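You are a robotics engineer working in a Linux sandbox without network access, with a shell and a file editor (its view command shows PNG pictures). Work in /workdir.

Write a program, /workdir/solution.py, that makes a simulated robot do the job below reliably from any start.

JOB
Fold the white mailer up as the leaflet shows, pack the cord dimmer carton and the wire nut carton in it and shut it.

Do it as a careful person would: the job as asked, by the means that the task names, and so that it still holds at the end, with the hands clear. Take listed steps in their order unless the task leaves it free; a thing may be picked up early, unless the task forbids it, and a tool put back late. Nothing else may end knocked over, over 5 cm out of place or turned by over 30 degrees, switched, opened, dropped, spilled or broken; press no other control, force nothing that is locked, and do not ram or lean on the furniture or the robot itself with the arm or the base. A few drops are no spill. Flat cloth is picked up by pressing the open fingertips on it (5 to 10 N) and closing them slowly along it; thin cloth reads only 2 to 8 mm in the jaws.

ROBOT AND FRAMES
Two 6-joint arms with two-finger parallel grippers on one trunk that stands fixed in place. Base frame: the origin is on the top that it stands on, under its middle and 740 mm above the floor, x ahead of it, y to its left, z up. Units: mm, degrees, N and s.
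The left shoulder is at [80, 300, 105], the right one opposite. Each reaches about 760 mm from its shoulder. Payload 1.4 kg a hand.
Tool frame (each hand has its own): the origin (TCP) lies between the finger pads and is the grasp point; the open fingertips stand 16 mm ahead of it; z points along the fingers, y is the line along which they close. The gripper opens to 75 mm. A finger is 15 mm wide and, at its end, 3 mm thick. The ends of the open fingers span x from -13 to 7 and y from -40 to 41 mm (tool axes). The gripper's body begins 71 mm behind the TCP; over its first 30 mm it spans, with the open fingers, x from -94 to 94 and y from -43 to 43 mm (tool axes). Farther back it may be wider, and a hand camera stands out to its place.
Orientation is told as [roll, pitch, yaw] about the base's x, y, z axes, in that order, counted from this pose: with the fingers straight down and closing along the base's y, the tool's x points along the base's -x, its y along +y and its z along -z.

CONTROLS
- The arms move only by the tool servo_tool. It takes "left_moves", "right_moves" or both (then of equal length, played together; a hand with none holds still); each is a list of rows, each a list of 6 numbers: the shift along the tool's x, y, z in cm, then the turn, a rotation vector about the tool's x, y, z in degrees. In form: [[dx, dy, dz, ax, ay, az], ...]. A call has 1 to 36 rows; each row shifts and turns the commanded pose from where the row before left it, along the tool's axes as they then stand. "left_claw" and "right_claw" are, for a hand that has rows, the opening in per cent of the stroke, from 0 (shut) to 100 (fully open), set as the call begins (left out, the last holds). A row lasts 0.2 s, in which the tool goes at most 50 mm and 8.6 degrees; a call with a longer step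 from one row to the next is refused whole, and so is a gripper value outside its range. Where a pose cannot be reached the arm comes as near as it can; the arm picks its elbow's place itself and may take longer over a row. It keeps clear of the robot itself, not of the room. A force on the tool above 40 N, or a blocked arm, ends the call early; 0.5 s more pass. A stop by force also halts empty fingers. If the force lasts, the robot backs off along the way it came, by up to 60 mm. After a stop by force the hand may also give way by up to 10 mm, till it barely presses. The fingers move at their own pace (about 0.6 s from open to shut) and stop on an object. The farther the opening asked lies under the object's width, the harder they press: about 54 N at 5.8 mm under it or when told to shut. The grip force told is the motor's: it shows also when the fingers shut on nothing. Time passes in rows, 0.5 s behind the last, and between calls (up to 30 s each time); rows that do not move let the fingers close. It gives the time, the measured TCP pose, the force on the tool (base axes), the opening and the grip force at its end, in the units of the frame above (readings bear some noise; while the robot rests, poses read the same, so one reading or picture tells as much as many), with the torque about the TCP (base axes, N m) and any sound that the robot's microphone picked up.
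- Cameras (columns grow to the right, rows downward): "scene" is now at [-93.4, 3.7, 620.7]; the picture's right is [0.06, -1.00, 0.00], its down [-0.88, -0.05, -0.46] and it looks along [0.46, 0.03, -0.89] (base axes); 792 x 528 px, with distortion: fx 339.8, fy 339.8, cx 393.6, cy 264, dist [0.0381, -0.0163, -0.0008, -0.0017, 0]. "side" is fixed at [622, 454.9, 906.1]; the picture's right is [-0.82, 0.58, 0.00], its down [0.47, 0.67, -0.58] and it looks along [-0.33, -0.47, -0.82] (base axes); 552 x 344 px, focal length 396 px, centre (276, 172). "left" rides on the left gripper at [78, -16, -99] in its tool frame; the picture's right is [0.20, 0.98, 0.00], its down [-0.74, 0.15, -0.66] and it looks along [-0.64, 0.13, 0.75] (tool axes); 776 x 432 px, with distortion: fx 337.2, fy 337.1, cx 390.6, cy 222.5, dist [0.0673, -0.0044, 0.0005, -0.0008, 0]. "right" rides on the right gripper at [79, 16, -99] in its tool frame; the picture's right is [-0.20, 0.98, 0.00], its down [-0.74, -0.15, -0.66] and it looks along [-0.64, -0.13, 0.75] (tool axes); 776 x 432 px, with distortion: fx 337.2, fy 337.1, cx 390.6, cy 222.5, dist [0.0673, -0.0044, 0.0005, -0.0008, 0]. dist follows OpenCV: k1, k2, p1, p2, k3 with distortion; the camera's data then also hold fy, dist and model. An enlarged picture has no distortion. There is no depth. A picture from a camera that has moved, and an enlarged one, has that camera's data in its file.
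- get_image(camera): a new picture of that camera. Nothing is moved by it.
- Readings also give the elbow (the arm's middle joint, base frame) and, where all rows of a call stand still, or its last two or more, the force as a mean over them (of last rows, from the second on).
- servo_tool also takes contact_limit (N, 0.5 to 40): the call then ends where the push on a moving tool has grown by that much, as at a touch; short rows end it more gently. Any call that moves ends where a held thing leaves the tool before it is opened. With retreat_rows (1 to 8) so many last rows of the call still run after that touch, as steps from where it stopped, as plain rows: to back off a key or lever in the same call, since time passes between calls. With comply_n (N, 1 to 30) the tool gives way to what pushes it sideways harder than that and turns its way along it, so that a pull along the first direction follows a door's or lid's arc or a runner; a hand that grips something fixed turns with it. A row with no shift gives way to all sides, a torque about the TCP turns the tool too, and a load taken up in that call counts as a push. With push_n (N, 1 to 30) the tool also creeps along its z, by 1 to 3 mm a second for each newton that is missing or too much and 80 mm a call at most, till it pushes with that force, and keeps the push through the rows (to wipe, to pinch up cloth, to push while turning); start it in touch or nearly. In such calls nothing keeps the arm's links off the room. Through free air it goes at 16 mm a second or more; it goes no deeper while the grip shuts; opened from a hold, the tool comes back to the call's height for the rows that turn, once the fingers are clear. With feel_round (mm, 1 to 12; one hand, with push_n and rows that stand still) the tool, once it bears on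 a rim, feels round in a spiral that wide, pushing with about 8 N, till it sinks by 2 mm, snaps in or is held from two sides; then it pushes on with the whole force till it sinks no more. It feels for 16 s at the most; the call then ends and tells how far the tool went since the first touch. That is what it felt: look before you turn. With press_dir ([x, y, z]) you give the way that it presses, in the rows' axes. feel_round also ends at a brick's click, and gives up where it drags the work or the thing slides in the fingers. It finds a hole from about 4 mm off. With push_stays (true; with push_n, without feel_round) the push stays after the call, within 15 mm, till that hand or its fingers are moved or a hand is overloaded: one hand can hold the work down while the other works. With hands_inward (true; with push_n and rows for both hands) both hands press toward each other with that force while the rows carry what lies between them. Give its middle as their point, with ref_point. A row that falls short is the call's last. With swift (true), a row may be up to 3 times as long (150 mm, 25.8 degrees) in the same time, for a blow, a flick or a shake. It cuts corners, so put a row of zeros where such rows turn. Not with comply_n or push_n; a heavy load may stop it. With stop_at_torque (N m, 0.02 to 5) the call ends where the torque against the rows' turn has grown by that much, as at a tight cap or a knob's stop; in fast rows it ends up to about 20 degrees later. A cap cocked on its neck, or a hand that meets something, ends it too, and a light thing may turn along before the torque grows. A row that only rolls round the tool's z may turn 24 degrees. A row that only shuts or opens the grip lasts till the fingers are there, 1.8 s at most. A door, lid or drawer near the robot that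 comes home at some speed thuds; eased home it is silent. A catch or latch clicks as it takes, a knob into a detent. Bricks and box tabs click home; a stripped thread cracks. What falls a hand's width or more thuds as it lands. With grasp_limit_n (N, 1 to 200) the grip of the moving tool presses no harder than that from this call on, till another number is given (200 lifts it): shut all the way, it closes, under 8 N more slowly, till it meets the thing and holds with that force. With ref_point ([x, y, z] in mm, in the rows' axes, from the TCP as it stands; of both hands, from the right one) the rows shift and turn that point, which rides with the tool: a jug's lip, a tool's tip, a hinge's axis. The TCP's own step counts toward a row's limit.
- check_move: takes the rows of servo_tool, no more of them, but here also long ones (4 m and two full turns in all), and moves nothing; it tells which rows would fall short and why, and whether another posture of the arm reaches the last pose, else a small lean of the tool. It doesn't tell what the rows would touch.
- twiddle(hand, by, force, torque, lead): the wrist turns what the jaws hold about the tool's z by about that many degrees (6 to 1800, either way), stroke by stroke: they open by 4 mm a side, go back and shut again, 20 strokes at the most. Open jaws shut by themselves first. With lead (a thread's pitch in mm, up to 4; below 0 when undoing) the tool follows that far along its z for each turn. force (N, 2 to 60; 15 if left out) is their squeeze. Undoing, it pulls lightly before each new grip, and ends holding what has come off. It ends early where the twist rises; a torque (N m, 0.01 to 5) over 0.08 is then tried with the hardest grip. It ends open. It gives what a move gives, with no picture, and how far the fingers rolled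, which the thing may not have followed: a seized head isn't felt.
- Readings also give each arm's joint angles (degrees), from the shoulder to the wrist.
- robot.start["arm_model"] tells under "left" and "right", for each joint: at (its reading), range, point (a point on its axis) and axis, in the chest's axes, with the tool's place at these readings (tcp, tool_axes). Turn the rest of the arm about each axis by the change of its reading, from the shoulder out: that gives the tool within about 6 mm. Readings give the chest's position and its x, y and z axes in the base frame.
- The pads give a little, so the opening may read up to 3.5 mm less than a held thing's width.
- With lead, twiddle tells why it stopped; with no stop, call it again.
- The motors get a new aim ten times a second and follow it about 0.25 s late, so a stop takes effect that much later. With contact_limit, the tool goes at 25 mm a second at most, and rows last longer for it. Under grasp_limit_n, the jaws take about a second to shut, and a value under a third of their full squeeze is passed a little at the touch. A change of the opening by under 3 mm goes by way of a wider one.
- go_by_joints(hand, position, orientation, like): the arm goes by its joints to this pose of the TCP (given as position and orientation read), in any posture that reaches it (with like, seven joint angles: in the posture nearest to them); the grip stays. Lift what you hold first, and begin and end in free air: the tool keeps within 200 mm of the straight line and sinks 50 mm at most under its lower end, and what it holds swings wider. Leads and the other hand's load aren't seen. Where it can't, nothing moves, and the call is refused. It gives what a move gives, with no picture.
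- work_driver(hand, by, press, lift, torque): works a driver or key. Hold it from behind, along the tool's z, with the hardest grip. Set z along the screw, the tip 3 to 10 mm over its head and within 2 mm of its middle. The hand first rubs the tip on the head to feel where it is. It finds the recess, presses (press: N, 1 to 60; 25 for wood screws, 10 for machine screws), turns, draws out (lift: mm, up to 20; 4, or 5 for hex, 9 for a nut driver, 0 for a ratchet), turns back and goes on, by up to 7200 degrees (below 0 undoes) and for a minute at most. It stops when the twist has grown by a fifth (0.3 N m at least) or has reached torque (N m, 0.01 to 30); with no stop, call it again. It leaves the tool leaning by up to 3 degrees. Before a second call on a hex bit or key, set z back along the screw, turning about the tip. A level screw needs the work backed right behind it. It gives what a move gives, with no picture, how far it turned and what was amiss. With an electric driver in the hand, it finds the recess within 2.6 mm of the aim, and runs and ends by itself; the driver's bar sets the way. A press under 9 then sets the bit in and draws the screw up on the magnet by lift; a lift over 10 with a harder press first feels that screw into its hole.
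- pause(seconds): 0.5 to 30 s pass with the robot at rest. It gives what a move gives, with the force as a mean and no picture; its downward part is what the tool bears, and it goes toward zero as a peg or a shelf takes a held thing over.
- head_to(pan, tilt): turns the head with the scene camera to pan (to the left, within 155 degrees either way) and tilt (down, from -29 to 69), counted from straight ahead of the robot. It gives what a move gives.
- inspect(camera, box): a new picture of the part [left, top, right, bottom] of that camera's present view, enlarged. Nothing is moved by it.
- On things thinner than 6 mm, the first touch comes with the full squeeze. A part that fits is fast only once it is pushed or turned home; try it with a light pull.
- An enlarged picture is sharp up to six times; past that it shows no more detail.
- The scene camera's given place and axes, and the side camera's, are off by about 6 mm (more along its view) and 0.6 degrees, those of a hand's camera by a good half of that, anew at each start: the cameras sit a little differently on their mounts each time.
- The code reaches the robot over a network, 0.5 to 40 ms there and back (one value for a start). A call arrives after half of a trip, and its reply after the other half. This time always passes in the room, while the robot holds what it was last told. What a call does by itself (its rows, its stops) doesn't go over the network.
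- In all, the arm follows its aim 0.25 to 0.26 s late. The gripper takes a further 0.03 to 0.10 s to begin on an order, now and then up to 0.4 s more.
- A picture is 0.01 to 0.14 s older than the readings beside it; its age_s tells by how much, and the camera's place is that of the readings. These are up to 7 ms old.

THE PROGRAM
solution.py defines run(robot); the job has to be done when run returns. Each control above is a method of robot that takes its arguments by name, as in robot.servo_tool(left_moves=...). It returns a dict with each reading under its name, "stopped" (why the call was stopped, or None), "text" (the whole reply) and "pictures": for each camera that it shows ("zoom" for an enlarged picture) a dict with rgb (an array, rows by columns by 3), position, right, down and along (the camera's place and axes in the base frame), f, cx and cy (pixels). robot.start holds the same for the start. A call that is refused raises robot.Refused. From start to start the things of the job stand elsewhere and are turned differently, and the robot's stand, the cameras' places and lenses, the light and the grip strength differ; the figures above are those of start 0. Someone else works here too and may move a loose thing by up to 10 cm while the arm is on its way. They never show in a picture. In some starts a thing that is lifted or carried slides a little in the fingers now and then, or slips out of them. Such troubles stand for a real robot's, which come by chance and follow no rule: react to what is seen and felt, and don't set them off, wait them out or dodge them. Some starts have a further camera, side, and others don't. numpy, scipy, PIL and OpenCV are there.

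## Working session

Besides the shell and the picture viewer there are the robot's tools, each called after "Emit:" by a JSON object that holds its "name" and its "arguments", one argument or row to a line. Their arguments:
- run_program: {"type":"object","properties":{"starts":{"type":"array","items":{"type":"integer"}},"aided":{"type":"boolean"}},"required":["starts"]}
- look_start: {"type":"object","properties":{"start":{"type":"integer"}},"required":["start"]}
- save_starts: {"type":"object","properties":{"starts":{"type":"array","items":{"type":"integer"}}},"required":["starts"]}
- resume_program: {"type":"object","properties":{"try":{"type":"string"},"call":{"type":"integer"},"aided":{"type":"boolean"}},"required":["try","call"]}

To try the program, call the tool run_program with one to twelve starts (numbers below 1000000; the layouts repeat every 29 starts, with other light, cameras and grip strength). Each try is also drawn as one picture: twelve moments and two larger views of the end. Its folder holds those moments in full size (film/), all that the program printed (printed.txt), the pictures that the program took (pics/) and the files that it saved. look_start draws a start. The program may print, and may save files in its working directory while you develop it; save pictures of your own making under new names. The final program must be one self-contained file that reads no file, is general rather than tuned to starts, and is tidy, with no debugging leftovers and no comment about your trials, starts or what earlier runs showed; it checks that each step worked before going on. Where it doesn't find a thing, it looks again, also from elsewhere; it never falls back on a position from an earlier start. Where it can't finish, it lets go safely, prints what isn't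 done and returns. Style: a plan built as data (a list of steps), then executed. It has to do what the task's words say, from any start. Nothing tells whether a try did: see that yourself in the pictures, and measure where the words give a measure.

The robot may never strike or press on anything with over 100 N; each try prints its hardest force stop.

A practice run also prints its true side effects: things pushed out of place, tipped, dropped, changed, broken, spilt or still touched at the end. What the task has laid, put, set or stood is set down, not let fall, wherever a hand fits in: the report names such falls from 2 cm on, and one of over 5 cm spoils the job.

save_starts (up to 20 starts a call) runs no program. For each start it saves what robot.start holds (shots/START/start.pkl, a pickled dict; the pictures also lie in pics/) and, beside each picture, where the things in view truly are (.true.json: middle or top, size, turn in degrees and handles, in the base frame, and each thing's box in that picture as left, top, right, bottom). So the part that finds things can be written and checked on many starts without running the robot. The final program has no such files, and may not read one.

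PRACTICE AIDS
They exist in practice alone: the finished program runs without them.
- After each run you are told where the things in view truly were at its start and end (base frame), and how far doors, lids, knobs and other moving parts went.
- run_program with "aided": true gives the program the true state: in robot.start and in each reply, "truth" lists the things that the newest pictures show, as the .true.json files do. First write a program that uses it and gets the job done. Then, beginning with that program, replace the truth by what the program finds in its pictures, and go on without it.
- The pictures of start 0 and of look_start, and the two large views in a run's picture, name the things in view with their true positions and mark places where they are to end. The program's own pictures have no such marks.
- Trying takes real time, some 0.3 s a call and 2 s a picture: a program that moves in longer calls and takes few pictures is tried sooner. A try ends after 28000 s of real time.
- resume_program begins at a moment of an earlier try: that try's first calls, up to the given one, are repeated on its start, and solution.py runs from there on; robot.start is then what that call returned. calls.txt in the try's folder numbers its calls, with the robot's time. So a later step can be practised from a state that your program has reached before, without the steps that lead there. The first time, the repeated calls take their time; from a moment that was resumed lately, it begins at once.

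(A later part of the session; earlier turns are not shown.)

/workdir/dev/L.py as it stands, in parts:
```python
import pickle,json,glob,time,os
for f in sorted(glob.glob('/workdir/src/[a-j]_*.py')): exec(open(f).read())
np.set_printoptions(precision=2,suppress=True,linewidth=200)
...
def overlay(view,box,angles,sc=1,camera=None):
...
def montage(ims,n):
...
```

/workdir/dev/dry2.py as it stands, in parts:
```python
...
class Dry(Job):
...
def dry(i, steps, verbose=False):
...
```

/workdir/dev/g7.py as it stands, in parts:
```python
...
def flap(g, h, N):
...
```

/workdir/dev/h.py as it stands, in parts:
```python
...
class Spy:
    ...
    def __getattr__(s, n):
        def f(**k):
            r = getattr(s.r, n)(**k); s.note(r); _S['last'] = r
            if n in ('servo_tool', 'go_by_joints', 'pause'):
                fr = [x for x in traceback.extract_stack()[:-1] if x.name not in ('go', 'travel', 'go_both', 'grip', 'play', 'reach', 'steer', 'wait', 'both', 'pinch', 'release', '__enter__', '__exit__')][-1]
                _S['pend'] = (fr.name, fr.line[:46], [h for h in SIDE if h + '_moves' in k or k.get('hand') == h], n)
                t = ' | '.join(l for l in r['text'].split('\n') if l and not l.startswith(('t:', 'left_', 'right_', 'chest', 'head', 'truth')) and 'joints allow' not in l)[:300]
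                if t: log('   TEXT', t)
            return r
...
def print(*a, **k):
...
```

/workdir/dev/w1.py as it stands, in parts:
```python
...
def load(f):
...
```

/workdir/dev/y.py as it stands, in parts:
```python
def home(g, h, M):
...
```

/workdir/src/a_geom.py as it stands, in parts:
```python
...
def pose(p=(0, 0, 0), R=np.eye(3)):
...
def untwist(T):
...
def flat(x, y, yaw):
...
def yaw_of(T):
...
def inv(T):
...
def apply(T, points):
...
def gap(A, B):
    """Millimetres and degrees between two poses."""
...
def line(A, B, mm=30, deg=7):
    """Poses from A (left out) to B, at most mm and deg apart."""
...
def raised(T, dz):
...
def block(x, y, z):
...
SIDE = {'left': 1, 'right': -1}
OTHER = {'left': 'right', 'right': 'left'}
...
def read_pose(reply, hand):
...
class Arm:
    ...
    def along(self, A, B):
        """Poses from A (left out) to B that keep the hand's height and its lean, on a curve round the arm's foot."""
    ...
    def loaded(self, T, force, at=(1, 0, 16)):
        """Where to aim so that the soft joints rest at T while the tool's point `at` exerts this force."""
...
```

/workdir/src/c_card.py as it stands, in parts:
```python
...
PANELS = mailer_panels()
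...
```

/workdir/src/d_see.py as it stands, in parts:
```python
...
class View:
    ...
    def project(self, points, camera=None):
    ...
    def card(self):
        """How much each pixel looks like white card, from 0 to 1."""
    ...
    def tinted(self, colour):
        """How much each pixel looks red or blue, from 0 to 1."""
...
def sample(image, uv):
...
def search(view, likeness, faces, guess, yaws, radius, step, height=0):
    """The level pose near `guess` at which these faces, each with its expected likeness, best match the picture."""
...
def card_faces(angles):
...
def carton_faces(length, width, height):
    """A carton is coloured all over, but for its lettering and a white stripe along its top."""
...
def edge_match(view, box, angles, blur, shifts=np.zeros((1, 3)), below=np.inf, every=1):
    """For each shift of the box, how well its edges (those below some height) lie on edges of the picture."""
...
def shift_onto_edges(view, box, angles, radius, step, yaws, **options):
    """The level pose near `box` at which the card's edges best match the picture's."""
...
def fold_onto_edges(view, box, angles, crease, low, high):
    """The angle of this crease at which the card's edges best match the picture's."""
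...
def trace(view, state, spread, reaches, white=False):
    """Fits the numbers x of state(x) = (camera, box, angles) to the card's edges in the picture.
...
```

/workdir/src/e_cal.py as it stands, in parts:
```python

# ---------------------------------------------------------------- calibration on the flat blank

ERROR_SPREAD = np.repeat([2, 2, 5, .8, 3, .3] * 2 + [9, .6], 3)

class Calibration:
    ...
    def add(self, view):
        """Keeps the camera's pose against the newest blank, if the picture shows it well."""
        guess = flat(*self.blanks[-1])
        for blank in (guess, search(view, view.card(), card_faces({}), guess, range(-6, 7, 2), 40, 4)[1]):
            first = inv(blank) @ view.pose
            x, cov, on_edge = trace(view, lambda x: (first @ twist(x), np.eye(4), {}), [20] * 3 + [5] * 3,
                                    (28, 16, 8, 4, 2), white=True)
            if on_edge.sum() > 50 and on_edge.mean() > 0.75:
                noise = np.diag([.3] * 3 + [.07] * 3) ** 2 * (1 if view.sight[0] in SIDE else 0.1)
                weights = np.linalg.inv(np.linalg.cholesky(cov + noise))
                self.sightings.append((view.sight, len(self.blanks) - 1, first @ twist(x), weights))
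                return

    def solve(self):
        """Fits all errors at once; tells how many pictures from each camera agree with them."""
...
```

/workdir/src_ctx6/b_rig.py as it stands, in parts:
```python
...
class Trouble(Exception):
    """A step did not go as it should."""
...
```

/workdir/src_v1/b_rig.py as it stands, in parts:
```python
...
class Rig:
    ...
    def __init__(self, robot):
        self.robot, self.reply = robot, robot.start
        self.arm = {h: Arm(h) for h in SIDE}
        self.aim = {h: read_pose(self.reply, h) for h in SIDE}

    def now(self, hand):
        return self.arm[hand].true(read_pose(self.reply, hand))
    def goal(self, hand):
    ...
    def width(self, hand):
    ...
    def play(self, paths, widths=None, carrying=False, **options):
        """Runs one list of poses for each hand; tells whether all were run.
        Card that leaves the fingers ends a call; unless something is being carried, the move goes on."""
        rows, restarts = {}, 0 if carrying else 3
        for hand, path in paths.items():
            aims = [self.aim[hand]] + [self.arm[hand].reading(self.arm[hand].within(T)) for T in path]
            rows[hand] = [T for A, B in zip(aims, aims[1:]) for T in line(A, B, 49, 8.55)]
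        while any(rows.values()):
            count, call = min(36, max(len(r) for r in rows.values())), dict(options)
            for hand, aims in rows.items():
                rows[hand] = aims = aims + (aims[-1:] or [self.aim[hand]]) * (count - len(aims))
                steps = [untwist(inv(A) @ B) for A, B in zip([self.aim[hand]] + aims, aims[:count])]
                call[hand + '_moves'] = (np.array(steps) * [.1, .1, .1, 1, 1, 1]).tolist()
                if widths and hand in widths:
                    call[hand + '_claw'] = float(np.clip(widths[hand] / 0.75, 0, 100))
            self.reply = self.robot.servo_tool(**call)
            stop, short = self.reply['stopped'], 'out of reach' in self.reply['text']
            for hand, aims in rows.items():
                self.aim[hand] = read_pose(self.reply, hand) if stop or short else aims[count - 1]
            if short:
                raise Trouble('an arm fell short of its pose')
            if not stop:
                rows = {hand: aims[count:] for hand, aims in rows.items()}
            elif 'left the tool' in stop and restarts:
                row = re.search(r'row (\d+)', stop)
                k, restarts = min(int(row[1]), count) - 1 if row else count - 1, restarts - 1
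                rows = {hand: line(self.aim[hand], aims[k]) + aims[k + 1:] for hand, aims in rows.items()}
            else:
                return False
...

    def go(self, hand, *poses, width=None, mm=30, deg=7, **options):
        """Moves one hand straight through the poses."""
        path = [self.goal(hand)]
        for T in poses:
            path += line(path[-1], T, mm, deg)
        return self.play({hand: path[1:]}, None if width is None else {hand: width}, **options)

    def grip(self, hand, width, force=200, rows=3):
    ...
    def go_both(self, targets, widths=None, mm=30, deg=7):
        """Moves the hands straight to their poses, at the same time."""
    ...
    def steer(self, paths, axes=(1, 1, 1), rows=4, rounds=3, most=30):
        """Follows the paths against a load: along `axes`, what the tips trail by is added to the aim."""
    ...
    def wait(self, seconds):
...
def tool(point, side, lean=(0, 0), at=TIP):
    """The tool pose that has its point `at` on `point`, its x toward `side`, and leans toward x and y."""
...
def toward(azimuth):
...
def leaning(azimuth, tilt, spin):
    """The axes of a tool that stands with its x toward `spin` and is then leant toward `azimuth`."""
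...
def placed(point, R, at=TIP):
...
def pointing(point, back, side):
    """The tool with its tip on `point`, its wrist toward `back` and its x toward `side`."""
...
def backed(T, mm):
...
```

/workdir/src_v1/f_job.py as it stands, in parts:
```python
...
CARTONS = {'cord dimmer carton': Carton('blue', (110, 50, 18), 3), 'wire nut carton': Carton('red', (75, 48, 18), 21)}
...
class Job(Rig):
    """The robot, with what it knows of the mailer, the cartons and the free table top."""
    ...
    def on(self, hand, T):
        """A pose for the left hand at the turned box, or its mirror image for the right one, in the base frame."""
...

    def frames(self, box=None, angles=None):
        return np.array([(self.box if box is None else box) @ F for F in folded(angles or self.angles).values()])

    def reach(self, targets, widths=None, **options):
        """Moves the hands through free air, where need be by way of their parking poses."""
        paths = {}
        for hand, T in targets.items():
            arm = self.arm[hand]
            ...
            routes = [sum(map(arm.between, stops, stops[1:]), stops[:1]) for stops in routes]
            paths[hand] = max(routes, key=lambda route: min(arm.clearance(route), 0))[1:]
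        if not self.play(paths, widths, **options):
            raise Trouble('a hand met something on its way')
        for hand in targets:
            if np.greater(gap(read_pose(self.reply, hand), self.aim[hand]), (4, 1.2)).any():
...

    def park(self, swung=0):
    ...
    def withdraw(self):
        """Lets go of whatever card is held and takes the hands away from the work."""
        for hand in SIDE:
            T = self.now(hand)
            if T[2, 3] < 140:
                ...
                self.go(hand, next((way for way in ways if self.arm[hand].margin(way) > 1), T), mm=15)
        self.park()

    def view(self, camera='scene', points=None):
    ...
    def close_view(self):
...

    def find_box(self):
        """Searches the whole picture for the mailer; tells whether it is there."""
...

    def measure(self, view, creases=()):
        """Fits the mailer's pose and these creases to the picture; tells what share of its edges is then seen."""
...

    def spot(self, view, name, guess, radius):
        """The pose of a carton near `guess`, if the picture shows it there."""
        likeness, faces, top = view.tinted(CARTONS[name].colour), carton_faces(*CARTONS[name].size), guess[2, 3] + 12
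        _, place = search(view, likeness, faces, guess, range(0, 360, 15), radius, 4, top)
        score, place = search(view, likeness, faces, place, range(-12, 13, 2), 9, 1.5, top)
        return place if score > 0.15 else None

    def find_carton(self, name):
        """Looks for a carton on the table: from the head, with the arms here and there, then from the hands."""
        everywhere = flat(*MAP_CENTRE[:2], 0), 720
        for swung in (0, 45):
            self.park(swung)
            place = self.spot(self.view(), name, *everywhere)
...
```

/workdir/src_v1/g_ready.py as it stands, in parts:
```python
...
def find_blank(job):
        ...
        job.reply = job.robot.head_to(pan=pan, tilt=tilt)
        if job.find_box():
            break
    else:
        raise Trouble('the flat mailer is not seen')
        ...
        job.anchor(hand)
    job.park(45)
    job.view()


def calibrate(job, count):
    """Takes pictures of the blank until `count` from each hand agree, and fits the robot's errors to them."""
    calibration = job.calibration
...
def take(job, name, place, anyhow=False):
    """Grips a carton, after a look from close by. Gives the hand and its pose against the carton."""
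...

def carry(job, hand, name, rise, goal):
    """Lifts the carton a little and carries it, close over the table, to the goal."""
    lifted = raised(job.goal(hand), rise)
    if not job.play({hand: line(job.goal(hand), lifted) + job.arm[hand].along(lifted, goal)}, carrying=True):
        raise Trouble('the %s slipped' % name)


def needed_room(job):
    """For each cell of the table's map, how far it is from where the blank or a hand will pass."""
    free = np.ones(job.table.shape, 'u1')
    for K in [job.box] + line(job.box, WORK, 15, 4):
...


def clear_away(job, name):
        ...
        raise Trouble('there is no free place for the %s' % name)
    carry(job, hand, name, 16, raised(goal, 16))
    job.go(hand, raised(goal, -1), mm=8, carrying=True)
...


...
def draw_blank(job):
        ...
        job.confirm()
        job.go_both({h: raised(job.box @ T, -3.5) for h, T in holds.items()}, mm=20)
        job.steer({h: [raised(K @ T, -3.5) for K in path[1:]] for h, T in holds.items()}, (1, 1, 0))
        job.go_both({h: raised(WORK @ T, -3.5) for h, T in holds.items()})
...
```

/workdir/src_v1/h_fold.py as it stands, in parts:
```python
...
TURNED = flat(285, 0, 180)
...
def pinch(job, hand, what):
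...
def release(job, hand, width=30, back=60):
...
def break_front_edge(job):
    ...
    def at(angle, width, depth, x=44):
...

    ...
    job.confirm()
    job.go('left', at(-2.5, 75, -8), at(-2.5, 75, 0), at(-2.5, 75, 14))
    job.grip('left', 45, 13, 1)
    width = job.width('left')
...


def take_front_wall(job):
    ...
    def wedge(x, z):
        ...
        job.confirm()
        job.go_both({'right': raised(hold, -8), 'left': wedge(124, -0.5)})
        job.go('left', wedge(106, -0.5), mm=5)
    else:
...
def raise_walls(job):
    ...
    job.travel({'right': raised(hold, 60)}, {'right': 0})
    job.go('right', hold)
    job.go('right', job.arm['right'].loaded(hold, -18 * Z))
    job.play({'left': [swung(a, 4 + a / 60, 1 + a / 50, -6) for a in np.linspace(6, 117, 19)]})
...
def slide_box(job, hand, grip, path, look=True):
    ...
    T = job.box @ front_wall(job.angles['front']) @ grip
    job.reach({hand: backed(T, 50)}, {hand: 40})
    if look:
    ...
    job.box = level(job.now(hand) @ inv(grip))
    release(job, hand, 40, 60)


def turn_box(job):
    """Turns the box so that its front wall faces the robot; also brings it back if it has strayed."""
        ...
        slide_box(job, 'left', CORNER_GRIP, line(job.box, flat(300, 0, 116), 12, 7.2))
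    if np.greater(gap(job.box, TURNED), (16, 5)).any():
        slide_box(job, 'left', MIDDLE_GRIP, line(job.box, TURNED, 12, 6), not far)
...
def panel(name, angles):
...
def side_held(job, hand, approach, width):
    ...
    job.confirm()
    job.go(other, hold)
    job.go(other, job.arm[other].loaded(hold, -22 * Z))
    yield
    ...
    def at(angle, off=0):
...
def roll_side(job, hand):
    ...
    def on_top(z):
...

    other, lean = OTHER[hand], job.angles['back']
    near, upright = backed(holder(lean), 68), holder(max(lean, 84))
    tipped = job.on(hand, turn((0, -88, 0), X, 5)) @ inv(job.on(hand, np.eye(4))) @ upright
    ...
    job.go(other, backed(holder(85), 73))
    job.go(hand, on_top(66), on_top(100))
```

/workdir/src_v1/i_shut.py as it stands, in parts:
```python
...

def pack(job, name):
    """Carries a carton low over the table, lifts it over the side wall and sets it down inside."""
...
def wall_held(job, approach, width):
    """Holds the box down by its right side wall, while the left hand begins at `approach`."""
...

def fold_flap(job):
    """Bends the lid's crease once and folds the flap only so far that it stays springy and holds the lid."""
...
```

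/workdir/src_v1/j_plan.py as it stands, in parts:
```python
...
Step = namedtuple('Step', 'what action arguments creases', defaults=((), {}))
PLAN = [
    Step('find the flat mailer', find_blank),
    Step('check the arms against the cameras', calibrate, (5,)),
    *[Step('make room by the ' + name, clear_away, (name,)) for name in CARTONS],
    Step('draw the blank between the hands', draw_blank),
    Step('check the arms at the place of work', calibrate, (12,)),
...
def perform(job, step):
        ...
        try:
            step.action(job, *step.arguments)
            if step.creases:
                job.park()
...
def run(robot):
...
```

```bash
cd /workdir && python - <<'EOF'
def sub(f, a, b, n=1):
    s=open(f).read(); assert s.count(a)>=1, (f,a); open(f,'w').write(s.replace(a,b) if n==0 else s.replace(a,b,n))
def cut(f, a, b, new):
    s=open(f).read(); i=s.index(a); j=s.index(b,i) if b else len(s); open(f,'w').write(s[:i]+new+s[j:])

# ---- rig
f='src/b_rig.py'
sub(f,"""        self.aim = {h: read_pose(self.reply, h) for h in SIDE}
""","""        self.aim = {h: read_pose(self.reply, h) for h in SIDE}
        self.clicks = 0
""")
sub(f,'''        """Runs one list of poses for each hand; tells whether all were run.
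        Card that leaves the fingers ends a call; unless something is being carried, the move goes on."""
        rows, restarts = {}, 0 if carrying else 3
''','''        """Runs one list of poses for each hand. Unless something is being carried, the move goes on
        where card leaves the fingers, and once after a stop by force."""
        rows, stops = {}, 0
''')
cut(f,"            if short:\n","    def go(self","""            self.clicks += 'click' in self.reply['text']
            if short:
                raise Trouble('an arm fell short of its pose')
            if not stop:
                rows = {hand: aims[count:] for hand, aims in rows.items()}
                continue
            stops += 1
            if carrying or stops > (3 if 'left the tool' in stop else 1):
                raise Trouble(stop)
            row = re.search(r'row (\\d+)', stop)
            k = min(int(row[1]), count) - 1 if row else count - 1
            rows = {hand: line(self.aim[hand], aims[k], 10) + aims[k + 1:] for hand, aims in rows.items()}

""")
sub(f,"return self.play(","self.play(",0)

# ---- job
f='src/f_job.py'
cut(f,"    def frames(self","    def reach(","")
sub(f,"""        if not self.play(paths, widths, **options):
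            raise Trouble('a hand met something on its way')
""","""        self.play(paths, widths, **options)
""")
cut(f,"    def find_box(self)","    def spot(",'''    def measure(self, view, expected):
        """Fits the mailer's pose and creases to the picture; tells whether it is well seen."""
        def state(x):
            return view.pose, box @ flat(*x[:3]), Counter({**angles, **{c: angles[c] + d for c, d in zip(free, x[3:])}})

        angles, fits = Counter({**self.angles, **expected}), []
        box = shift_onto_edges(view, self.box, angles, 120, 6, range(-28, 29, 4), below=70, every=3)
        box = shift_onto_edges(view, box, angles, 8, 2, range(-3, 4), below=70)
        for wall in ('back', 'front'):
            if angles[wall] and wall not in expected:
                angles[wall] = fold_onto_edges(view, box, angles, wall, angles[wall] - 12, angles[wall] + 12)
        for share in (1, 0.55)[:len(expected)]:
            fit = Counter({**angles, **{crease: share * angle for crease, angle in expected.items()}})
            for crease in expected:
                fit[crease] = fold_onto_edges(view, box, fit, crease, -45, 100)
            fits.append(fit)
        angles = max(fits, key=lambda fit: edge_match(view, box, fit, 2)[0], default=angles)
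        free = [crease for crease in PANELS if crease in expected or angles[crease]]
        spread = [6 if crease in (*expected, 'front', 'back') else 0.6 for crease in free]
        x, _, on_edge = trace(view, state, [5, 5, 2] + spread, (3, 2.5, 2.5))
        seen = on_edge.sum() > 0.5 * len(on_edge) + 20
        self.box, self.angles = state(x)[1], state(x)[2] if seen else self.angles
        return seen

    def look(self, expected=()):
        """Finds how the mailer lies and how far its creases are folded, given those that are expected to have changed."""
        expected, last = dict(expected), self.box
        self.park()
        for swung in (0, 0, 45, 45):
            before = self.box
            if self.measure(self.close_view(), expected) and gap(before, self.box)[0] < 30:
                return
            if gap(before, self.box)[0] < 30 or swung:
                self.park(45)
                self.box = shift_onto_edges(self.view(), last, {**self.angles, **expected}, 160, 8, range(0, 360, 6), every=4)
        self.box = last
        raise Trouble('the mailer is not seen')

    def confirm(self):
        """Makes sure, just before touching it, that the mailer still lies where it was seen."""
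        view = self.close_view()
        found = shift_onto_edges(view, self.box, self.angles, 120, 6, range(-28, 29, 4), every=4)
        found = shift_onto_edges(view, found, self.angles, 8, 2, range(-3, 4))
        here, there = (edge_match(view, box, self.angles, 3)[0] for box in (self.box, found))
        if np.greater(gap(self.box, found), (6, 2.5)).any() and there > here + 25:
            raise Trouble('the mailer was moved')

''')
sub(f,"""        self.park()
        for swung in (0, 0, 45, 45):""","""        for swung in (0, 0, 45, 45):""")

# ---- ready
f='src/g_ready.py'
sub(f,"""        if job.find_box():
            break
""","""        view = job.view()
        score, job.box = search(view, view.card(), card_faces({}), flat(250, 50, 0), range(0, 360, 6), 380, 6)
        if score > 0.4:
            break
""")
cut(f,"    job.park(45)\n    job.look()\n    calibration.blanks","    for hand in SIDE:\n        kept","""    job.park(45)
    calibration.blanks.append([*job.box[:2, 3], yaw_of(job.box)])
    if not calibration.add(job.close_view()):
        raise Trouble('the blank is not well seen')
    agree = calibration.solve()
""")
cut(f,"    if not job.play({hand: line(job.goal(hand), lifted)","\n\ndef needed_room","    job.play({hand: line(job.goal(hand), lifted) + job.arm[hand].along(lifted, goal)}, carrying=True)\n")
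sub(f,"def carry(job, hand, name, rise, goal)","def carry(job, hand, rise, goal)")
sub(f,"carry(job, hand, name, 16,","carry(job, hand, 16,")
sub(f,"""        job.go_both({h: raised(job.box @ T, -3.5) for h, T in holds.items()}, mm=20)
""","""        job.go_both({h: raised(job.box @ T, 8) for h, T in holds.items()})
        job.go_both({h: raised(job.box @ T, -3.5) for h, T in holds.items()}, mm=6)
""")
f='src/e_cal.py'
sub(f,'"""Keeps the camera\'s pose against the newest blank, if the picture shows it well."""','"""Keeps the camera\'s pose against the newest blank; tells whether the picture shows that well."""')
sub(f,"""weights))
                return
""","""weights))
                return True
        return False
""")

# ---- fold
f='src/h_fold.py'
sub(f,"""    job.go('left', at(-2.5, 75, -8), at(-2.5, 75, 0), at(-2.5, 75, 14))
""","""    job.go('left', at(-2.5, 75, -8))
    job.go('left', at(-2.5, 75, 14), mm=7)
""")
sub(f,"""        job.go_both({'right': raised(hold, -8), 'left': wedge(124, -0.5)})
""","""        job.go_both({'right': raised(hold, 7), 'left': wedge(124, 6)})
        job.go_both({'right': raised(hold, -8), 'left': wedge(124, -0.5)}, mm=5)
""")
sub(f,"""    job.go('right', hold)
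    job.go('right', job.arm['right'].loaded(hold, -18 * Z))""","""    job.go('right', raised(hold, 10), hold)
    job.go('right', job.arm['right'].loaded(hold, -18 * Z))""")
sub(f,"""    if np.greater(gap(job.box, TURNED), (16, 5)).any():""","""    if not near_place(job):""")
sub(f,'''def turn_box(job):''','''def near_place(job):
    return np.less(gap(job.box, TURNED), (20, 6)).all()


def turn_box(job):''')
sub(f,"job.reach({hand: backed(T, 50)}, {hand: 40})","job.reach({hand: backed(T, 50)}, {hand: 32})")
sub(f,"release(job, hand, 40, 60)","release(job, hand, 32, 60)")
sub(f,"""    job.go(other, hold)
    job.go(other, job.arm[other].loaded(hold, -22 * Z))""","""    job.go(other, backed(hold, 10), hold)
    job.go(other, job.arm[other].loaded(hold, -22 * Z))""")

# ---- shut
f='src/i_shut.py'
cut(f,"def pack(job","\n\n# ------------",'''def packed(job, name):
    """Whether the carton is seen to lie in the box."""
    place = job.spot(job.close_view(), name, raised(job.box, CARTONS[name].level), 60)
    return place is not None and (abs(inv(job.box) @ place)[:2, 3] < (28, 45)).all()


def pack(job, name):
    """Carries a carton low over the table, lifts it over the side wall and sets it down inside."""
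    if packed(job, name):
        return
    hand, _ = take(job, name, job.find_carton(name))
    height = CARTONS[name].level
    inside, over, beside, low = (job.on(hand, tool(point, Y)) for point in (
        (-2, 0, height + 5), (-12, 0, 87), (-12, 250, 87), (-12, 250, 30)))
    carry(job, hand, 25, low)
    job.confirm()
    job.go(hand, beside, over, raised(inside, 45 - height), carrying=True)
    job.go(hand, raised(inside, -1), mm=12, carrying=True)
    job.grip(hand, job.width(hand) + 6)
    job.go(hand, raised(inside, 45 - height), over, beside)
    job.park()
    job.look()
    if not packed(job, name):
        raise Trouble('the %s is not seen in the box' % name)
''')
cut(f,"TUCK = ",None,'''# The lid's angle, the flap's angle and the tool's lean, with the back wall drawn against its stop.
CURL = ((6, 50, 27), (14, 66, 22), (22, 87, 20), (29, 106, 17), (35, 115, 17))
TUCK = ((47, 115, 15), (58, 113, 10))
DRAWN = 91


def shut_lid(job):
    """Draws the lid down by its flap, tucks the flap in behind the front wall and presses the lid home."""
    def on_flap(lid, flap, tilt, back=DRAWN, along=38, off=0):
        F = panel('flap', {'back': back, 'lid': lid, 'flap': flap})
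        return job.on('left', placed(apply(F, (-213.6 - along, -35, -off)), leaning(180, tilt, 90), (1, -25, 16)))

    def on_lid(lid, tilt):
        F = panel('lid', {'back': DRAWN, 'lid': lid})
        return job.on('left', placed(apply(F, (-168.5, -35, 0)), leaning(180, tilt, 90), (1, 25, 16)))

    def follow(start, knots):
        poses = [start] + [on_flap(*knot) for knot in knots]
        if job.steer({'left': [T for A, B in zip(poses, poses[1:]) for T in line(A, B, 6)]}, rows=3) > 4:
            raise Trouble('the lid catches')
        return poses[-1]

    now = job.angles['lid'], job.angles['flap']
    behind, touch = on_flap(*now, 35, job.angles['back'], 42, 16), on_flap(*now, 32, job.angles['back'], 40)
    with wall_held(job, pose(-100 * job.box[:3, 1]) @ behind, 50):
        job.go('left', behind, touch)
        follow(follow(touch, CURL), TUCK)
        job.go('left', on_lid(66, 5), on_lid(78, -3), on_lid(90, -5), mm=6)
        job.go('left', job.arm['left'].loaded(on_lid(90, -5), -8 * Z, (1, 25, 16)))
        job.wait(9)
        job.go('left', on_lid(90, -5), raised(on_lid(90, -5), 25), mm=5)
        job.go('left', raised(on_lid(90, 10), 60))
''')

# ---- plan
f='src/j_plan.py'
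sub(f,"""            step.action(job, *step.arguments)
""","""            if job.angles['front'] > 78 and not near_place(job) and step.action is not turn_box:
                turn_box(job)
                job.park()
                job.look()
            step.action(job, *step.arguments)
""")

# ---- harness
f='dev/h.py'
sub(f,"'__enter__', '__exit__')]","'__enter__', '__exit__', 'f', 'anchor', 'park')]")
sub(f,"and 'joints allow' not in l)[:300]","and 'joints allow' not in l and not l.startswith('stops so far'))[:300]")
sub(f,"fr.line[:46]","fr.line[:38]"); sub(f,"%-46s","%-38s")
EOF
cat dev/dry2.py
```

```text
# kinematic dry run of the whole plan on layouts: python3 dev/dry2.py [upto] layouts...
import sys, traceback
exec(open('/workdir/dev/L.py').read())
class Fake:
    class Refused(Exception): pass
    def __init__(s, start):
        s.T = {h: read_pose(start, h) for h in SIDE}; s.w = {h: 75 for h in SIDE}; s.t = 0; s.n = 0; s.start = s.rep(); s.held = 2.2; s.track = []
    def rep(s):
        r = dict(t=s.t, stopped=None, text='')
        for h, T in s.T.items():
            r[h + '_position'] = T[:3, 3]; r[h + '_orientation'] = Rotation.from_matrix(T[:3, :3] @ np.diag([-1., 1, -1])).as_euler('xyz', degrees=True)
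            r[h + '_width'] = s.w[h]; r[h + '_joint angles'] = [0] * 7; r[h + '_ft_force'] = np.zeros(3); r[h + '_grasp_force'] = 57
        return r
    def servo_tool(s, **k):
        for h in s.T:
            if h + '_claw' in k: s.w[h] = max(s.held, k[h + '_claw'] * .75)
            for row in k.get(h + '_moves', []):
                assert np.linalg.norm(row[:3]) <= 5.001 and np.linalg.norm(row[3:]) <= 8.601, ('row too long', row)
                s.T[h] = s.T[h] @ twist(np.array(row) * [10, 10, 10, 1, 1, 1]); s.track.append((h, s.T[h], s.w[h], s.step))
        s.t += .5 + .2 * max(len(k.get(h + '_moves', [])) for h in s.T); s.n += 1
        return s.rep()
    def pause(s, seconds): s.t += seconds; return s.rep()
    def go_by_joints(s, **k): return s.rep()
    def head_to(s, **k): return s.rep()
class Dry(Job):
    def view(s, *a, **k): return None
    def look(s, expected=()): dict.update(s.angles, expected)
    def confirm(s): pass
    def find_box(s): return True
    def find_carton(s, name): s.park(0); return s.C[name]
    def spot(s, view, name, guess, radius): s.robot.held = CARTONS[name].size[1]; s.cur = name; return guess
    def grip(s, hand, width, force=200, rows=3):
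        if force == 13: s.robot.held = 68
        super().grip(hand, width, force, rows)
        if width > 50 and getattr(s, 'cur', None):
            s.C[s.cur] = level(s.goal(hand) @ pose((0,0,16))); print('   put', s.cur[:4], s.C[s.cur][:2, 3].round(), round(yaw_of(s.C[s.cur]))); s.cur = None
        if force != 22: s.robot.held = 2.2
    def play(s, paths, *a, **k):
        for h, p in paths.items():
            m = [min(s.arm[h].margin(T), s.arm[h].room(T) + 8) for T in p]; i = int(np.argmin(m))
            if m[i] < 2.5:
                fr = [f for f in traceback.extract_stack() if f.name not in ('go', 'travel', 'go_both', 'grip', 'play', 'reach', 'steer')][-1]
                print('   margin %.1f room %.0f' % (s.arm[h].margin(p[i]), s.arm[h].room(p[i])), h, i, len(p), s.arm[h].joints(p[i]).round(), fr.name, fr.lineno)
        return super().play(paths, *a, **k)
def dry(i, steps, verbose=False):
    start = pickle.load(open('/workdir/shots/%d/start.pkl' % i, 'rb')); T = truth(i); f = Fake(start); job = Dry(f)
    t = T['white mailer']; job.box = flat(*t['centre'][:2], t['yaw'] - 90)
    job.C = {n: flat(*T[n]['centre'][:2], T[n]['yaw']) for n in CARTONS}
    yy, xx = np.mgrid[:301, :301] * 5. - 750; xx += 150
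    job.table = (xx < 360) & (xx > -100) & (yy > min(-345, job.C['wire nut carton'][1, 3] - 120)) & (np.hypot(xx, yy) > 70) & (np.hypot(xx - 60, abs(yy) - 300) > 70) & (np.hypot(xx - 30, yy - 640) > 130)
    print('layout', i, job.box[:2, 3], round(yaw_of(job.box)), [C[:2, 3] for C in job.C.values()])
    for step in steps:
        if step.action is calibrate: continue
        f.step = step.what; t0, c0 = f.t, time.time()
        try: perform(job, step)
        except Exception as e:
            print('   FAILED', step.what, repr(e))
            if not isinstance(e, (Stuck, Trouble)): traceback.print_exc()
            break
        if verbose or time.time() - c0 > 8: print('  %-45s %4.0f s  (cpu %.1f)' % (step.what, f.t - t0, time.time() - c0))
    return f
if __name__ == '__main__':
    if sys.argv[1] == 'all':
        f = dry(int(sys.argv[2]), PLAN, True); print(f.t, f.n); pickle.dump(f.track, open('/tmp/track.pkl', 'wb'))
    else:
        for i in sys.argv[1:]: dry(int(i), PLAN[:5] + ([Step('x', lambda j: setattr(j, 'box', TURNED))] + [s for s in PLAN if s.action is pack]))
```

```bash
cd /workdir && python - <<'EOF'
s=open('dev/dry2.py').read()
s=s.replace("    def find_box(s): return True\n","    def close_view(s): return None\n")
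s=s.replace("    for step in steps:\n        if step.action is calibrate: continue","    for step in steps:\n        if step.action in (calibrate, find_blank): continue")
s=s.replace("class Dry(Job):","_pk = Counter()\ndef packed(job, name): _pk[name] += 1; job.robot.held = 2.2; return _pk[name] % 2 == 0\nclass Dry(Job):")
s=s.replace("s.held = 2.2; s.track","s.held = 2.2; s.track").replace("r = dict(t=s.t, stopped=None, text='')","r = dict(t=s.t, stopped=None, text='click')")
open('dev/dry2.py','w').write(s)
EOF
python dev/dry2.py all 0; cat > dev/w4.py <<'EOF'
import sys; argv=sys.argv; __name__='x'; exec(open('/workdir/dev/w1.py').read())
ims=[]
for f in argv[1:]:
    d,v=load(f); o=f[-16:-4]
    for name,c in CARTONS.items():
        L,F,g=v.tinted(c.colour),carton_faces(*c.size),raised(d['tb'],c.level)
        _,p=search(v,L,F,g,range(0,360,15),60,4,c.level+12); sc,p=search(v,L,F,p,range(-12,13,2),9,1.5,c.level+12)
        t=d['truth'][name]; o+=' | %.2f %s %s'%(sc,(inv(d['tb'])@p)[:2,3].round(),apply(inv(d['tb'])@d['K'],t['centre']).round())
    print(o); ims.append(cv2.resize(np.dstack([v.tinted('blue')*255,v.rgb[...,1]*.5,v.tinted('red')*255]).astype('u1'),None,fx=.6,fy=.6))
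montage(ims,2)
EOF
python dev/w4.py runs/065_start0/views/{040_look,046_confirm,047_confirm,050_look}.pkl
```

```text
layout 0 [172.   8.] 11 [array([195., 359.]), array([ 300., -334.])]
  make room by the cord dimmer carton              2 s  (cpu 0.2)
   put wire [ 195. -329.] -90
  make room by the wire nut carton                 9 s  (cpu 1.1)
  draw the blank between the hands                13 s  (cpu 0.7)
  break the crease of the front wall              18 s  (cpu 0.2)
   margin 1.4 room 1 left 7 19 [ 29.  28.  71.  87.  55. -59.] raise_walls 92
  raise the front wall and the back wall          58 s  (cpu 0.4)
  turn the box round                              24 s  (cpu 0.3)
  stand the front wall upright                    25 s  (cpu 0.3)
  fold the left back ear in                       27 s  (cpu 0.3)
  fold the left front ear in                      27 s  (cpu 0.3)
  fold the right back ear in                      27 s  (cpu 0.3)
  fold the right front ear in                     27 s  (cpu 0.3)
  roll the left side wall in                      38 s  (cpu 0.4)
  roll the right side wall in                     38 s  (cpu 0.4)
   put cord [283.  -1.] 90
  pack the cord dimmer carton                     16 s  (cpu 0.2)
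   put wire [283.   1.] -90
  pack the wire nut carton                        15 s  (cpu 0.2)
  fold the wings of the lid                       41 s  (cpu 0.5)
  fold the flap                                   19 s  (cpu 0.3)
  shut the lid                                    36 s  (cpu 0.3)
460.20000000000044 224
ews/040_look | -0.59 [69. 69.] [  82. -365.    9.] | -0.72 [69. 69.] [-36. 414.   9.]
/046_confirm | 0.29 [-17.  -2.] [ 3. -3. 12.] | -0.70 [69. 51.] [ 11. 249.  34.]
/047_confirm | -0.49 [-16.  -2.] [ 3. -3. 12.] | 0.56 [ 2. -0.] [ 2.  0. 30.]
ews/050_look | -0.49 [-20.  -3.] [ 1. -3. 12.] | 0.61 [0. 0.] [-1.  1. 30.]
```

```bash
cd /workdir && cat > dev/w5.py <<'EOF'
import sys; argv=sys.argv; __name__='x'; exec(open('/workdir/dev/w1.py').read())
ims=[]
for f in argv[1:]:
    d,v=load(f); name=d['name']; c=CARTONS[name]; t=d['truth'][name]; T=d['K']@flat(*t['centre'][:2],t['yaw'])
    L,F=v.tinted(c.colour),carton_faces(*c.size)
    _,p=search(v,L,F,T,range(0,360,15),130,4,12); sc,p=search(v,L,F,p,range(-12,13,2),9,1.5,12)
    print(f[-16:-4],d['camera'],name,'%.2f'%sc,untwist(inv(T)@p)[[0,1,5]].round(1))
    im=v.rgb[...,::-1].astype('u1').copy(); im[v.free<.5]//=2; l,w,h=c.size
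    for P,col in ((T,(0,255,0)),(p,(255,0,255))): cv2.polylines(im,[v.project(apply(P,[(l/2,w/2,h),(l/2,-w/2,h),(-l/2,-w/2,h),(-l/2,w/2,h)])).astype('i4')],True,col)
    ims+=[im,cv2.cvtColor((L*255).astype('u1'),cv2.COLOR_GRAY2BGR)]
montage(ims[:8],2)
EOF
python dev/w5.py runs/065_start0/views/{008,042,045,005,006,007,041,044}_spot.pkl
```

```text
ews/008_spot right wire nut carton 0.70 [ 5.3 -4.1  0. ]
ews/042_spot left cord dimmer carton 0.59 [  2.9  14.8 180. ]
ews/045_spot right wire nut carton 0.69 [  1.8  12.  178. ]
ews/005_spot scene cord dimmer carton 0.29 [-5.8 -2.7  0. ]
ews/006_spot scene wire nut carton 0.47 [  3.7  20.6 180. ]
ews/007_spot right wire nut carton 0.71 [ 5.3 -4.1  0. ]
ews/041_spot scene cord dimmer carton 0.26 [-3.6  1.8  0. ]
ews/044_spot scene wire nut carton 0.28 [-1.   1.5 -4. ]
```

View /workdir/pics/t.png

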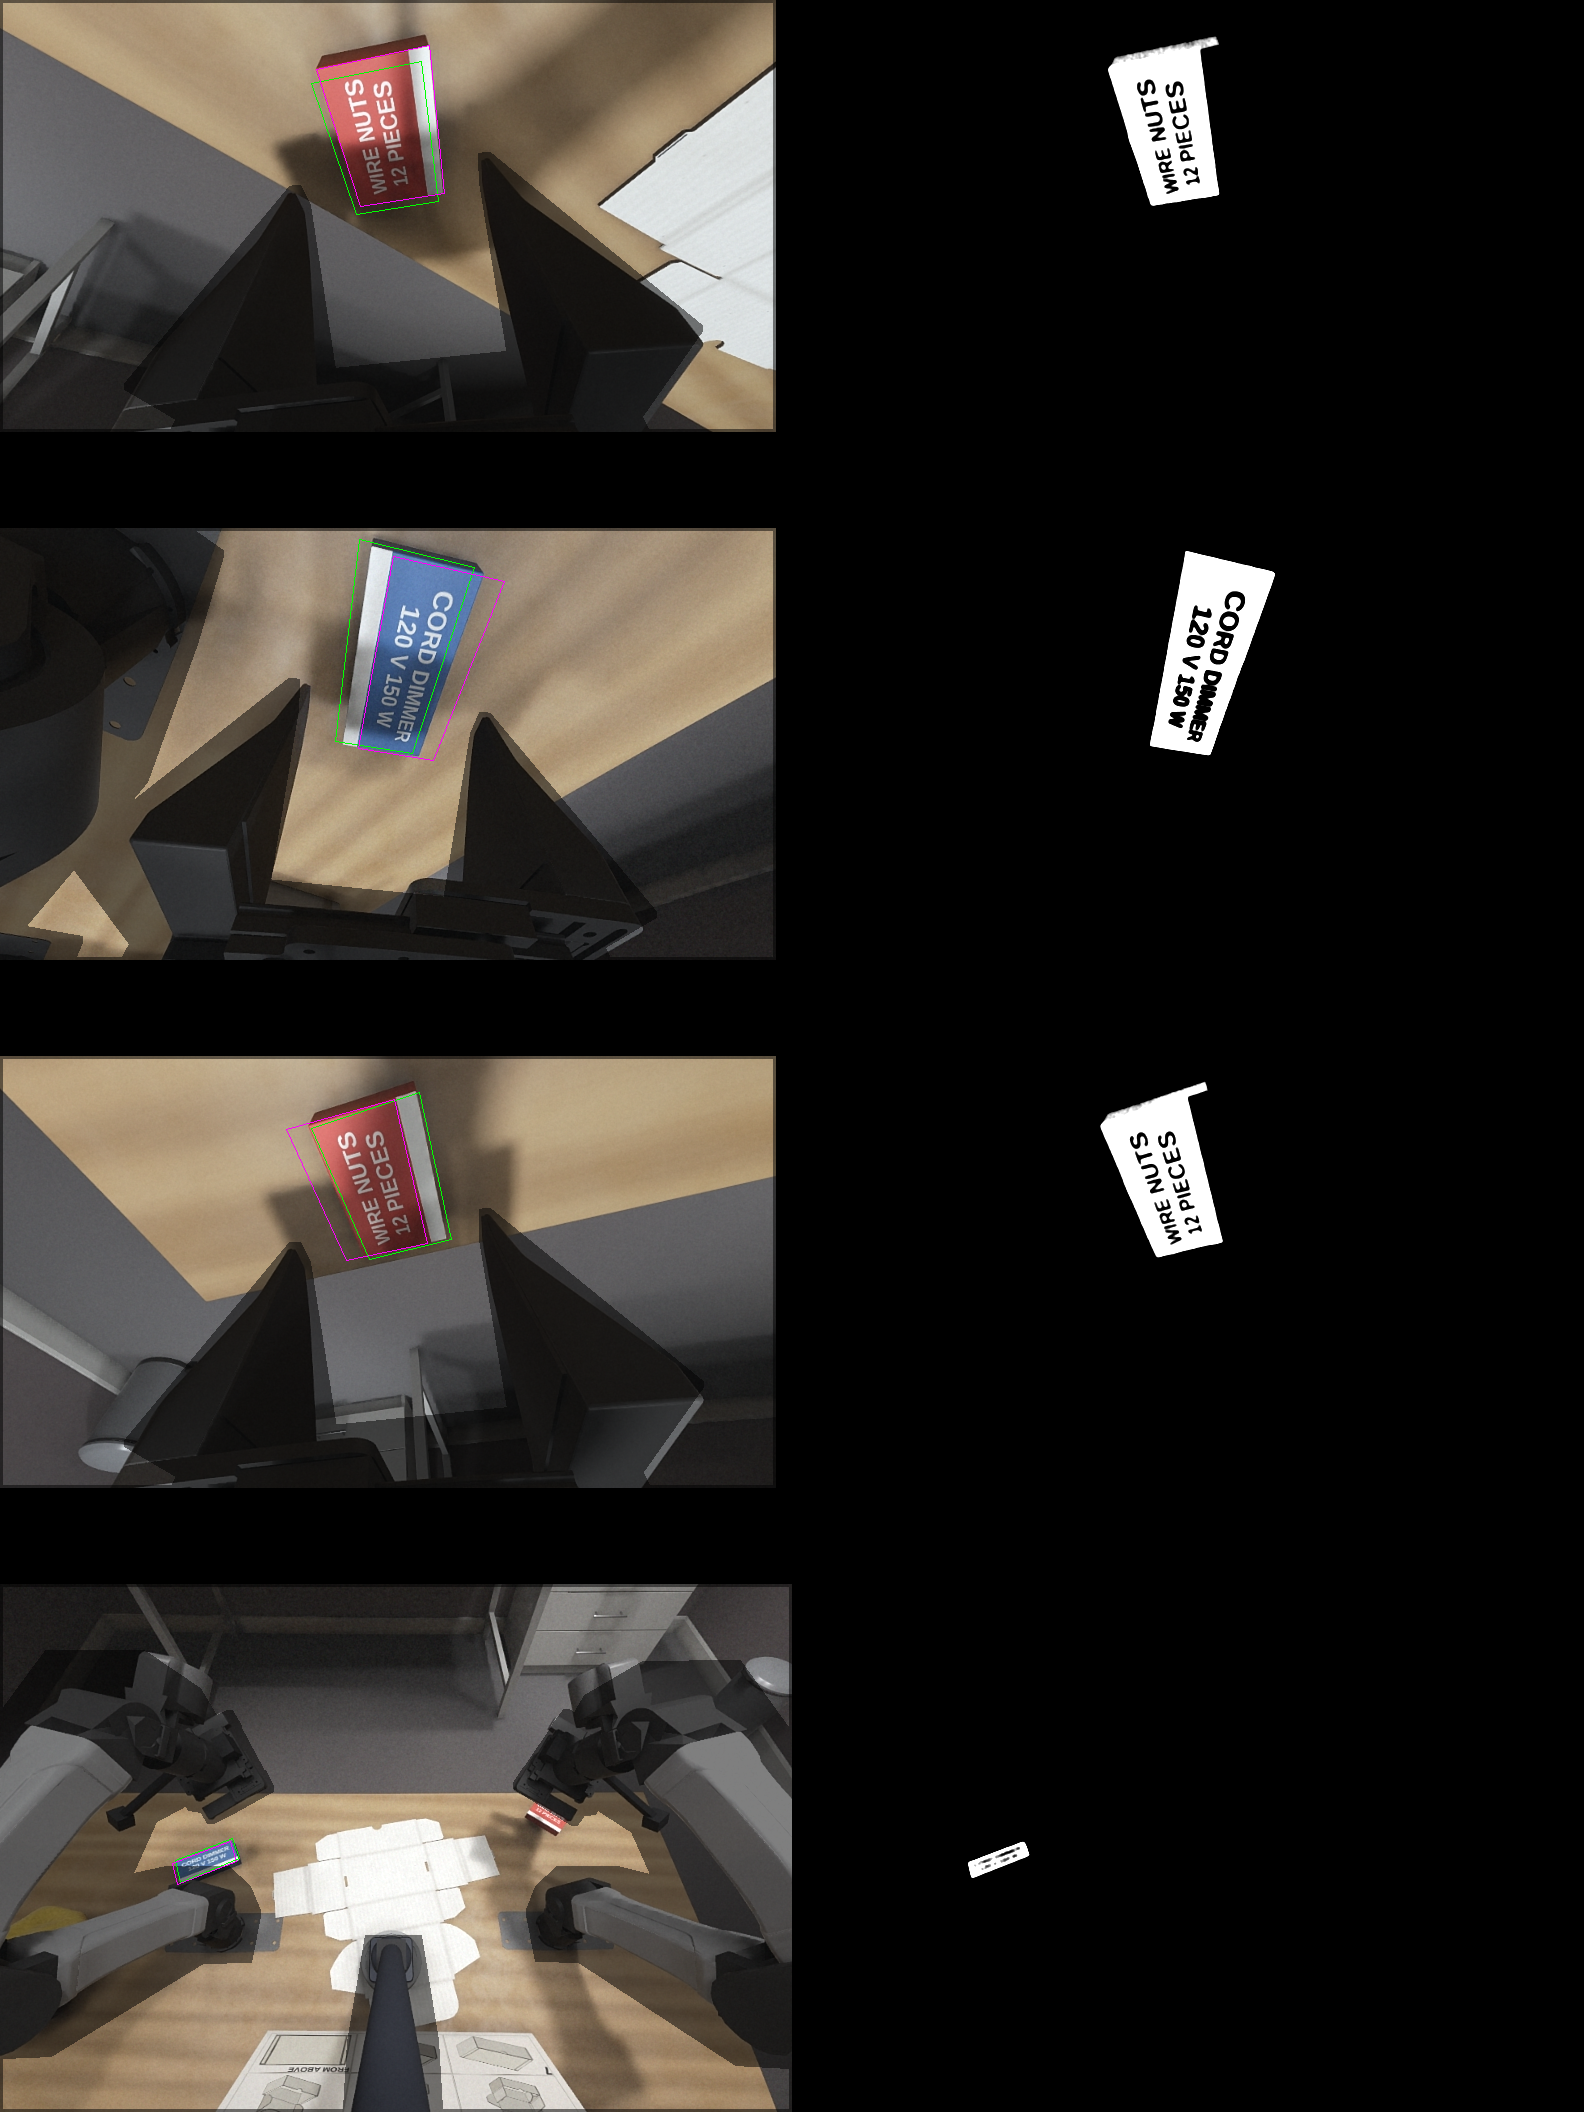

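```bash
cd /workdir && cat > dev/ed.py <<'EOF'
def sub(f, a, b, n=1):
    s=open(f).read(); assert s.count(a)>=1, (f,a); open(f,'w').write(s.replace(a,b) if n==0 else s.replace(a,b,n))
def cut(f, a, b, new):
    s=open(f).read(); i=s.index(a); j=s.index(b,i) if b else len(s); open(f,'w').write(s[:i]+new+s[j:])
A,B,C,D,E,F,G,H,I,J=['/workdir/src/'+n for n in 'a_geom.py b_rig.py c_card.py d_see.py e_cal.py f_job.py g_ready.py h_fold.py i_shut.py j_plan.py'.split()]
EOF
python - <<'EOF'
exec(open('/workdir/dev/ed.py').read())
cut(F,"    def spot(self","    def find_carton",'''    def spot(self, view, name, guess, radius):
        """The pose of a carton near `guess`, if the picture shows it there."""
        colour, (length, width, height), _ = CARTONS[name]
        likeness, faces = view.tinted(colour), carton_faces(length, width, height)
        _, place = search(view, likeness, faces, guess, range(0, 360, 15), radius, 4, 12)
        fits = [search(view, likeness, faces, T, range(-12, 13, 2), 6, 1.5, 12)
                for T in (place, place @ flat(0, 0.2 * width, 180))]
        stripe = block(np.linspace(-0.4, 0.4, 9) * length, [-0.4 * width], [height])
        whiteness = [sample(view.rgb.min(2), view.project(apply(T, stripe))[None]).mean() for _, T in fits]
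        return fits[np.argmax(whiteness)][1] if max(fits[0][0], fits[1][0]) > 0.1 else None

''')
cut(I,"def packed(","\n\ndef pack(",'''def packed(job, name):
    """Whether the carton's colour is seen in the box."""
    colour, (length, width, height), under = CARTONS[name]
    view, inside = job.close_view(), apply(job.box, block(range(-46, 47), range(-76, 77), [under + height]))
    return sample(view.tinted(colour), view.project(inside)[None]).sum() > 0.3 * length * width
''')
sub(H,"""    other, lean = OTHER[hand], job.angles['back']
    near,""","""    other, lean, clicks = OTHER[hand], job.angles['back'], job.clicks
    near,""")
sub(H,"""    job.go(hand, on_top(66), on_top(100))""","""    job.go(hand, on_top(66), on_top(100))
    if job.clicks == clicks:
        raise Trouble('the tab did not click into its slot')""")
cut(I,"def fold_flap(job)","\n\n# The lid's angle",'''def bend_flap(job, knots):
    """Pinches the flap from the side and leads it through these angles of the lid and the flap."""
    def at(lid, flap):
        F = panel('flap', {'back': job.angles['back'], 'lid': lid, 'flap': flap})
        return job.on('left', F @ pointing((-245.6, -48, 1.5), toward(240), toward(330)))

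    first = at(job.angles['lid'], job.angles['flap'])
    with wall_held(job, backed(first, 50), 44):
        job.go('left', first)
        pinch(job, 'left', 'flap')
        job.go('left', *[at(*knot) for knot in knots], deg=6)
        release(job, 'left', 30, 50)


def fold_flap(job):
    """Bends the lid's crease once and folds the flap only so far that it stays springy and holds the lid."""
    bend_flap(job, ((15, 3), (30, 8), (28, 28), (18, 50), (8, 70), (3, 85), (5, 60), (9, 42)))
''')
sub(I,"""    now = job.angles['lid'], job.angles['flap']
""","""    if job.angles['lid'] > 35:
        bend_flap(job, ((35, 45), (18, 55), (0, 75), (-20, 88), (0, 65), (22, 50)))
        job.park()
        job.look({'lid': 25, 'flap': 50})
    now = job.angles['lid'], job.angles['flap']
""")
sub('/workdir/dev/dry2.py',"        f = dry(int(sys.argv[2]), PLAN, True)","        f = dry(int(sys.argv[2]), PLAN + [Step('x', lambda j: j.look({'lid': 54, 'flap': 40, 'back': 91})), PLAN[-1]], True)")
s=open('/workdir/dev/w5.py').read()
s=s.replace("_,p=search(v,L,F,T,range(0,360,15),130,4,12); sc,p=search(v,L,F,p,range(-12,13,2),9,1.5,12)","p=Job.spot(None,v,name,T,130); sc=0")
open('/workdir/dev/w5.py','w').write(s)
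open('/workdir/dev/w3.py','w').write('''import sys; argv=sys.argv; __name__='x'; exec(open('/workdir/dev/w1.py').read())
def short(n): return ''.join(w[:2] for w in n.split())
ims=[]; rnd=np.random.default_rng(1); _tr=trace
def trace(*a,**k):
    global ON; r=_tr(*a,**k); ON=r[2]; return r
for f in argv[1:]:
    d,v=load(f); ex=d.get('expected') or {}; job=Job.__new__(Job); job.angles=Counter(d['angles']); job.box=d['tb']@flat(*rnd.uniform(-1,1,3)*[40,40,12]); t=time.process_time()
    ok=job.measure(v,ex); A=job.angles
    print(f[5:-4].replace('/views/',' '),d['step'][:14],ok,'%.2f n%d'%(ON.mean(),len(ON)),untwist(inv(d['tb'])@job.box)[[0,1,5]].round(1),' '.join('%s=%.1f/%.1f'%(short(c),A[c],a) for c,a in d['ta'].items() if c in ex or abs(A[c]-a)>2),'%.1fs'%(time.process_time()-t))
    im=overlay(v,job.box,A); ims.append(im)
montage(ims[-6:],2)
''')
EOF
python dev/w5.py runs/065_start0/views/{008,042,045,005,006,007,041,044}_spot.pkl; python dev/dry2.py all 0 | tail -8;  python dev/w3.py runs/065_start0/views/{038,040,048,050,052,055,058}_look.pkl
```

```text
ews/008_spot right wire nut carton 0.00 [ 5.3 -4.1  0. ]
ews/042_spot left cord dimmer carton 0.00 [2.2 3.4 0. ]
ews/045_spot right wire nut carton 0.00 [1.8 0.9 0. ]
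ews/005_spot scene cord dimmer carton 0.00 [-5.8 -2.7  0. ]
ews/006_spot scene wire nut carton 0.00 [ 5.5 18.3  2. ]
ews/007_spot right wire nut carton 0.00 [ 5.3 -4.1  0. ]
ews/041_spot scene cord dimmer carton 0.00 [-3.6  1.8  0. ]
ews/044_spot scene wire nut carton 0.00 [-1.   1.5 -4. ]
  x                                                0 s  (cpu 0.0)
   margin -65.2 room -65 left 26 27 [  84. -153.  190.   49.  114.  -95.] wall_held 71
shut the lid: a pose is out of the left arm's reach; trying again
   margin -65.2 room -65 left 26 27 [  84. -153.  190.   49.  114.  -95.] wall_held 71
shut the lid: a pose is out of the left arm's reach; trying again
   margin -65.2 room -65 left 26 27 [  84. -153.  190.   49.  114.  -95.] wall_held 71
   FAILED shut the lid Stuck(Trouble("a pose is out of the left arm's reach"))
459.0000000000004 222
065_start0 038_look roll the left  True 0.81 n712 [ 0.4  0.2 -0.5] lein=91.3/86.9 leto=90.0/92.5 leou=89.3/89.5 lebaea=87.4/89.4 ba=83.3/84.3 3.9s
065_start0 040_look roll the right True 0.87 n623 [-0.4  0.3  0.1] riin=87.2/87.1 rito=92.3/92.2 riou=89.4/89.5 ba=85.7/85.6 3.4s
065_start0 048_look fold the wings True 0.81 n672 [-0.2  0.2 -0.3] lewi=92.4/92.7 riwi=99.0/92.4 2.2s
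065_start0 050_look fold the flap True 0.83 n636 [-0.1  0.3 -0.1] riin=87.4/85.2 ba=88.3/85.4 li=0.9/6.1 fl=42.9/40.0 3.0s
065_start0 052_look shut the lid True 0.59 n445 [ 0.2  0.9 -0.1] leto=93.2/88.7 fr=86.9/91.2 ba=90.4/91.2 li=96.0/59.3 fl=82.8/41.2 2.9s
065_start0 055_look shut the lid True 0.71 n449 [-0.5  0.5 -0.3] fr=84.0/91.2 ba=91.3/89.9 li=54.4/61.0 fl=37.1/40.6 2.6s
065_start0 058_look shut the lid True 0.64 n496 [-0.6 -0.1 -0.4] ba=91.4/90.8 li=42.8/67.8 fl=62.0/20.8 2.9s
```

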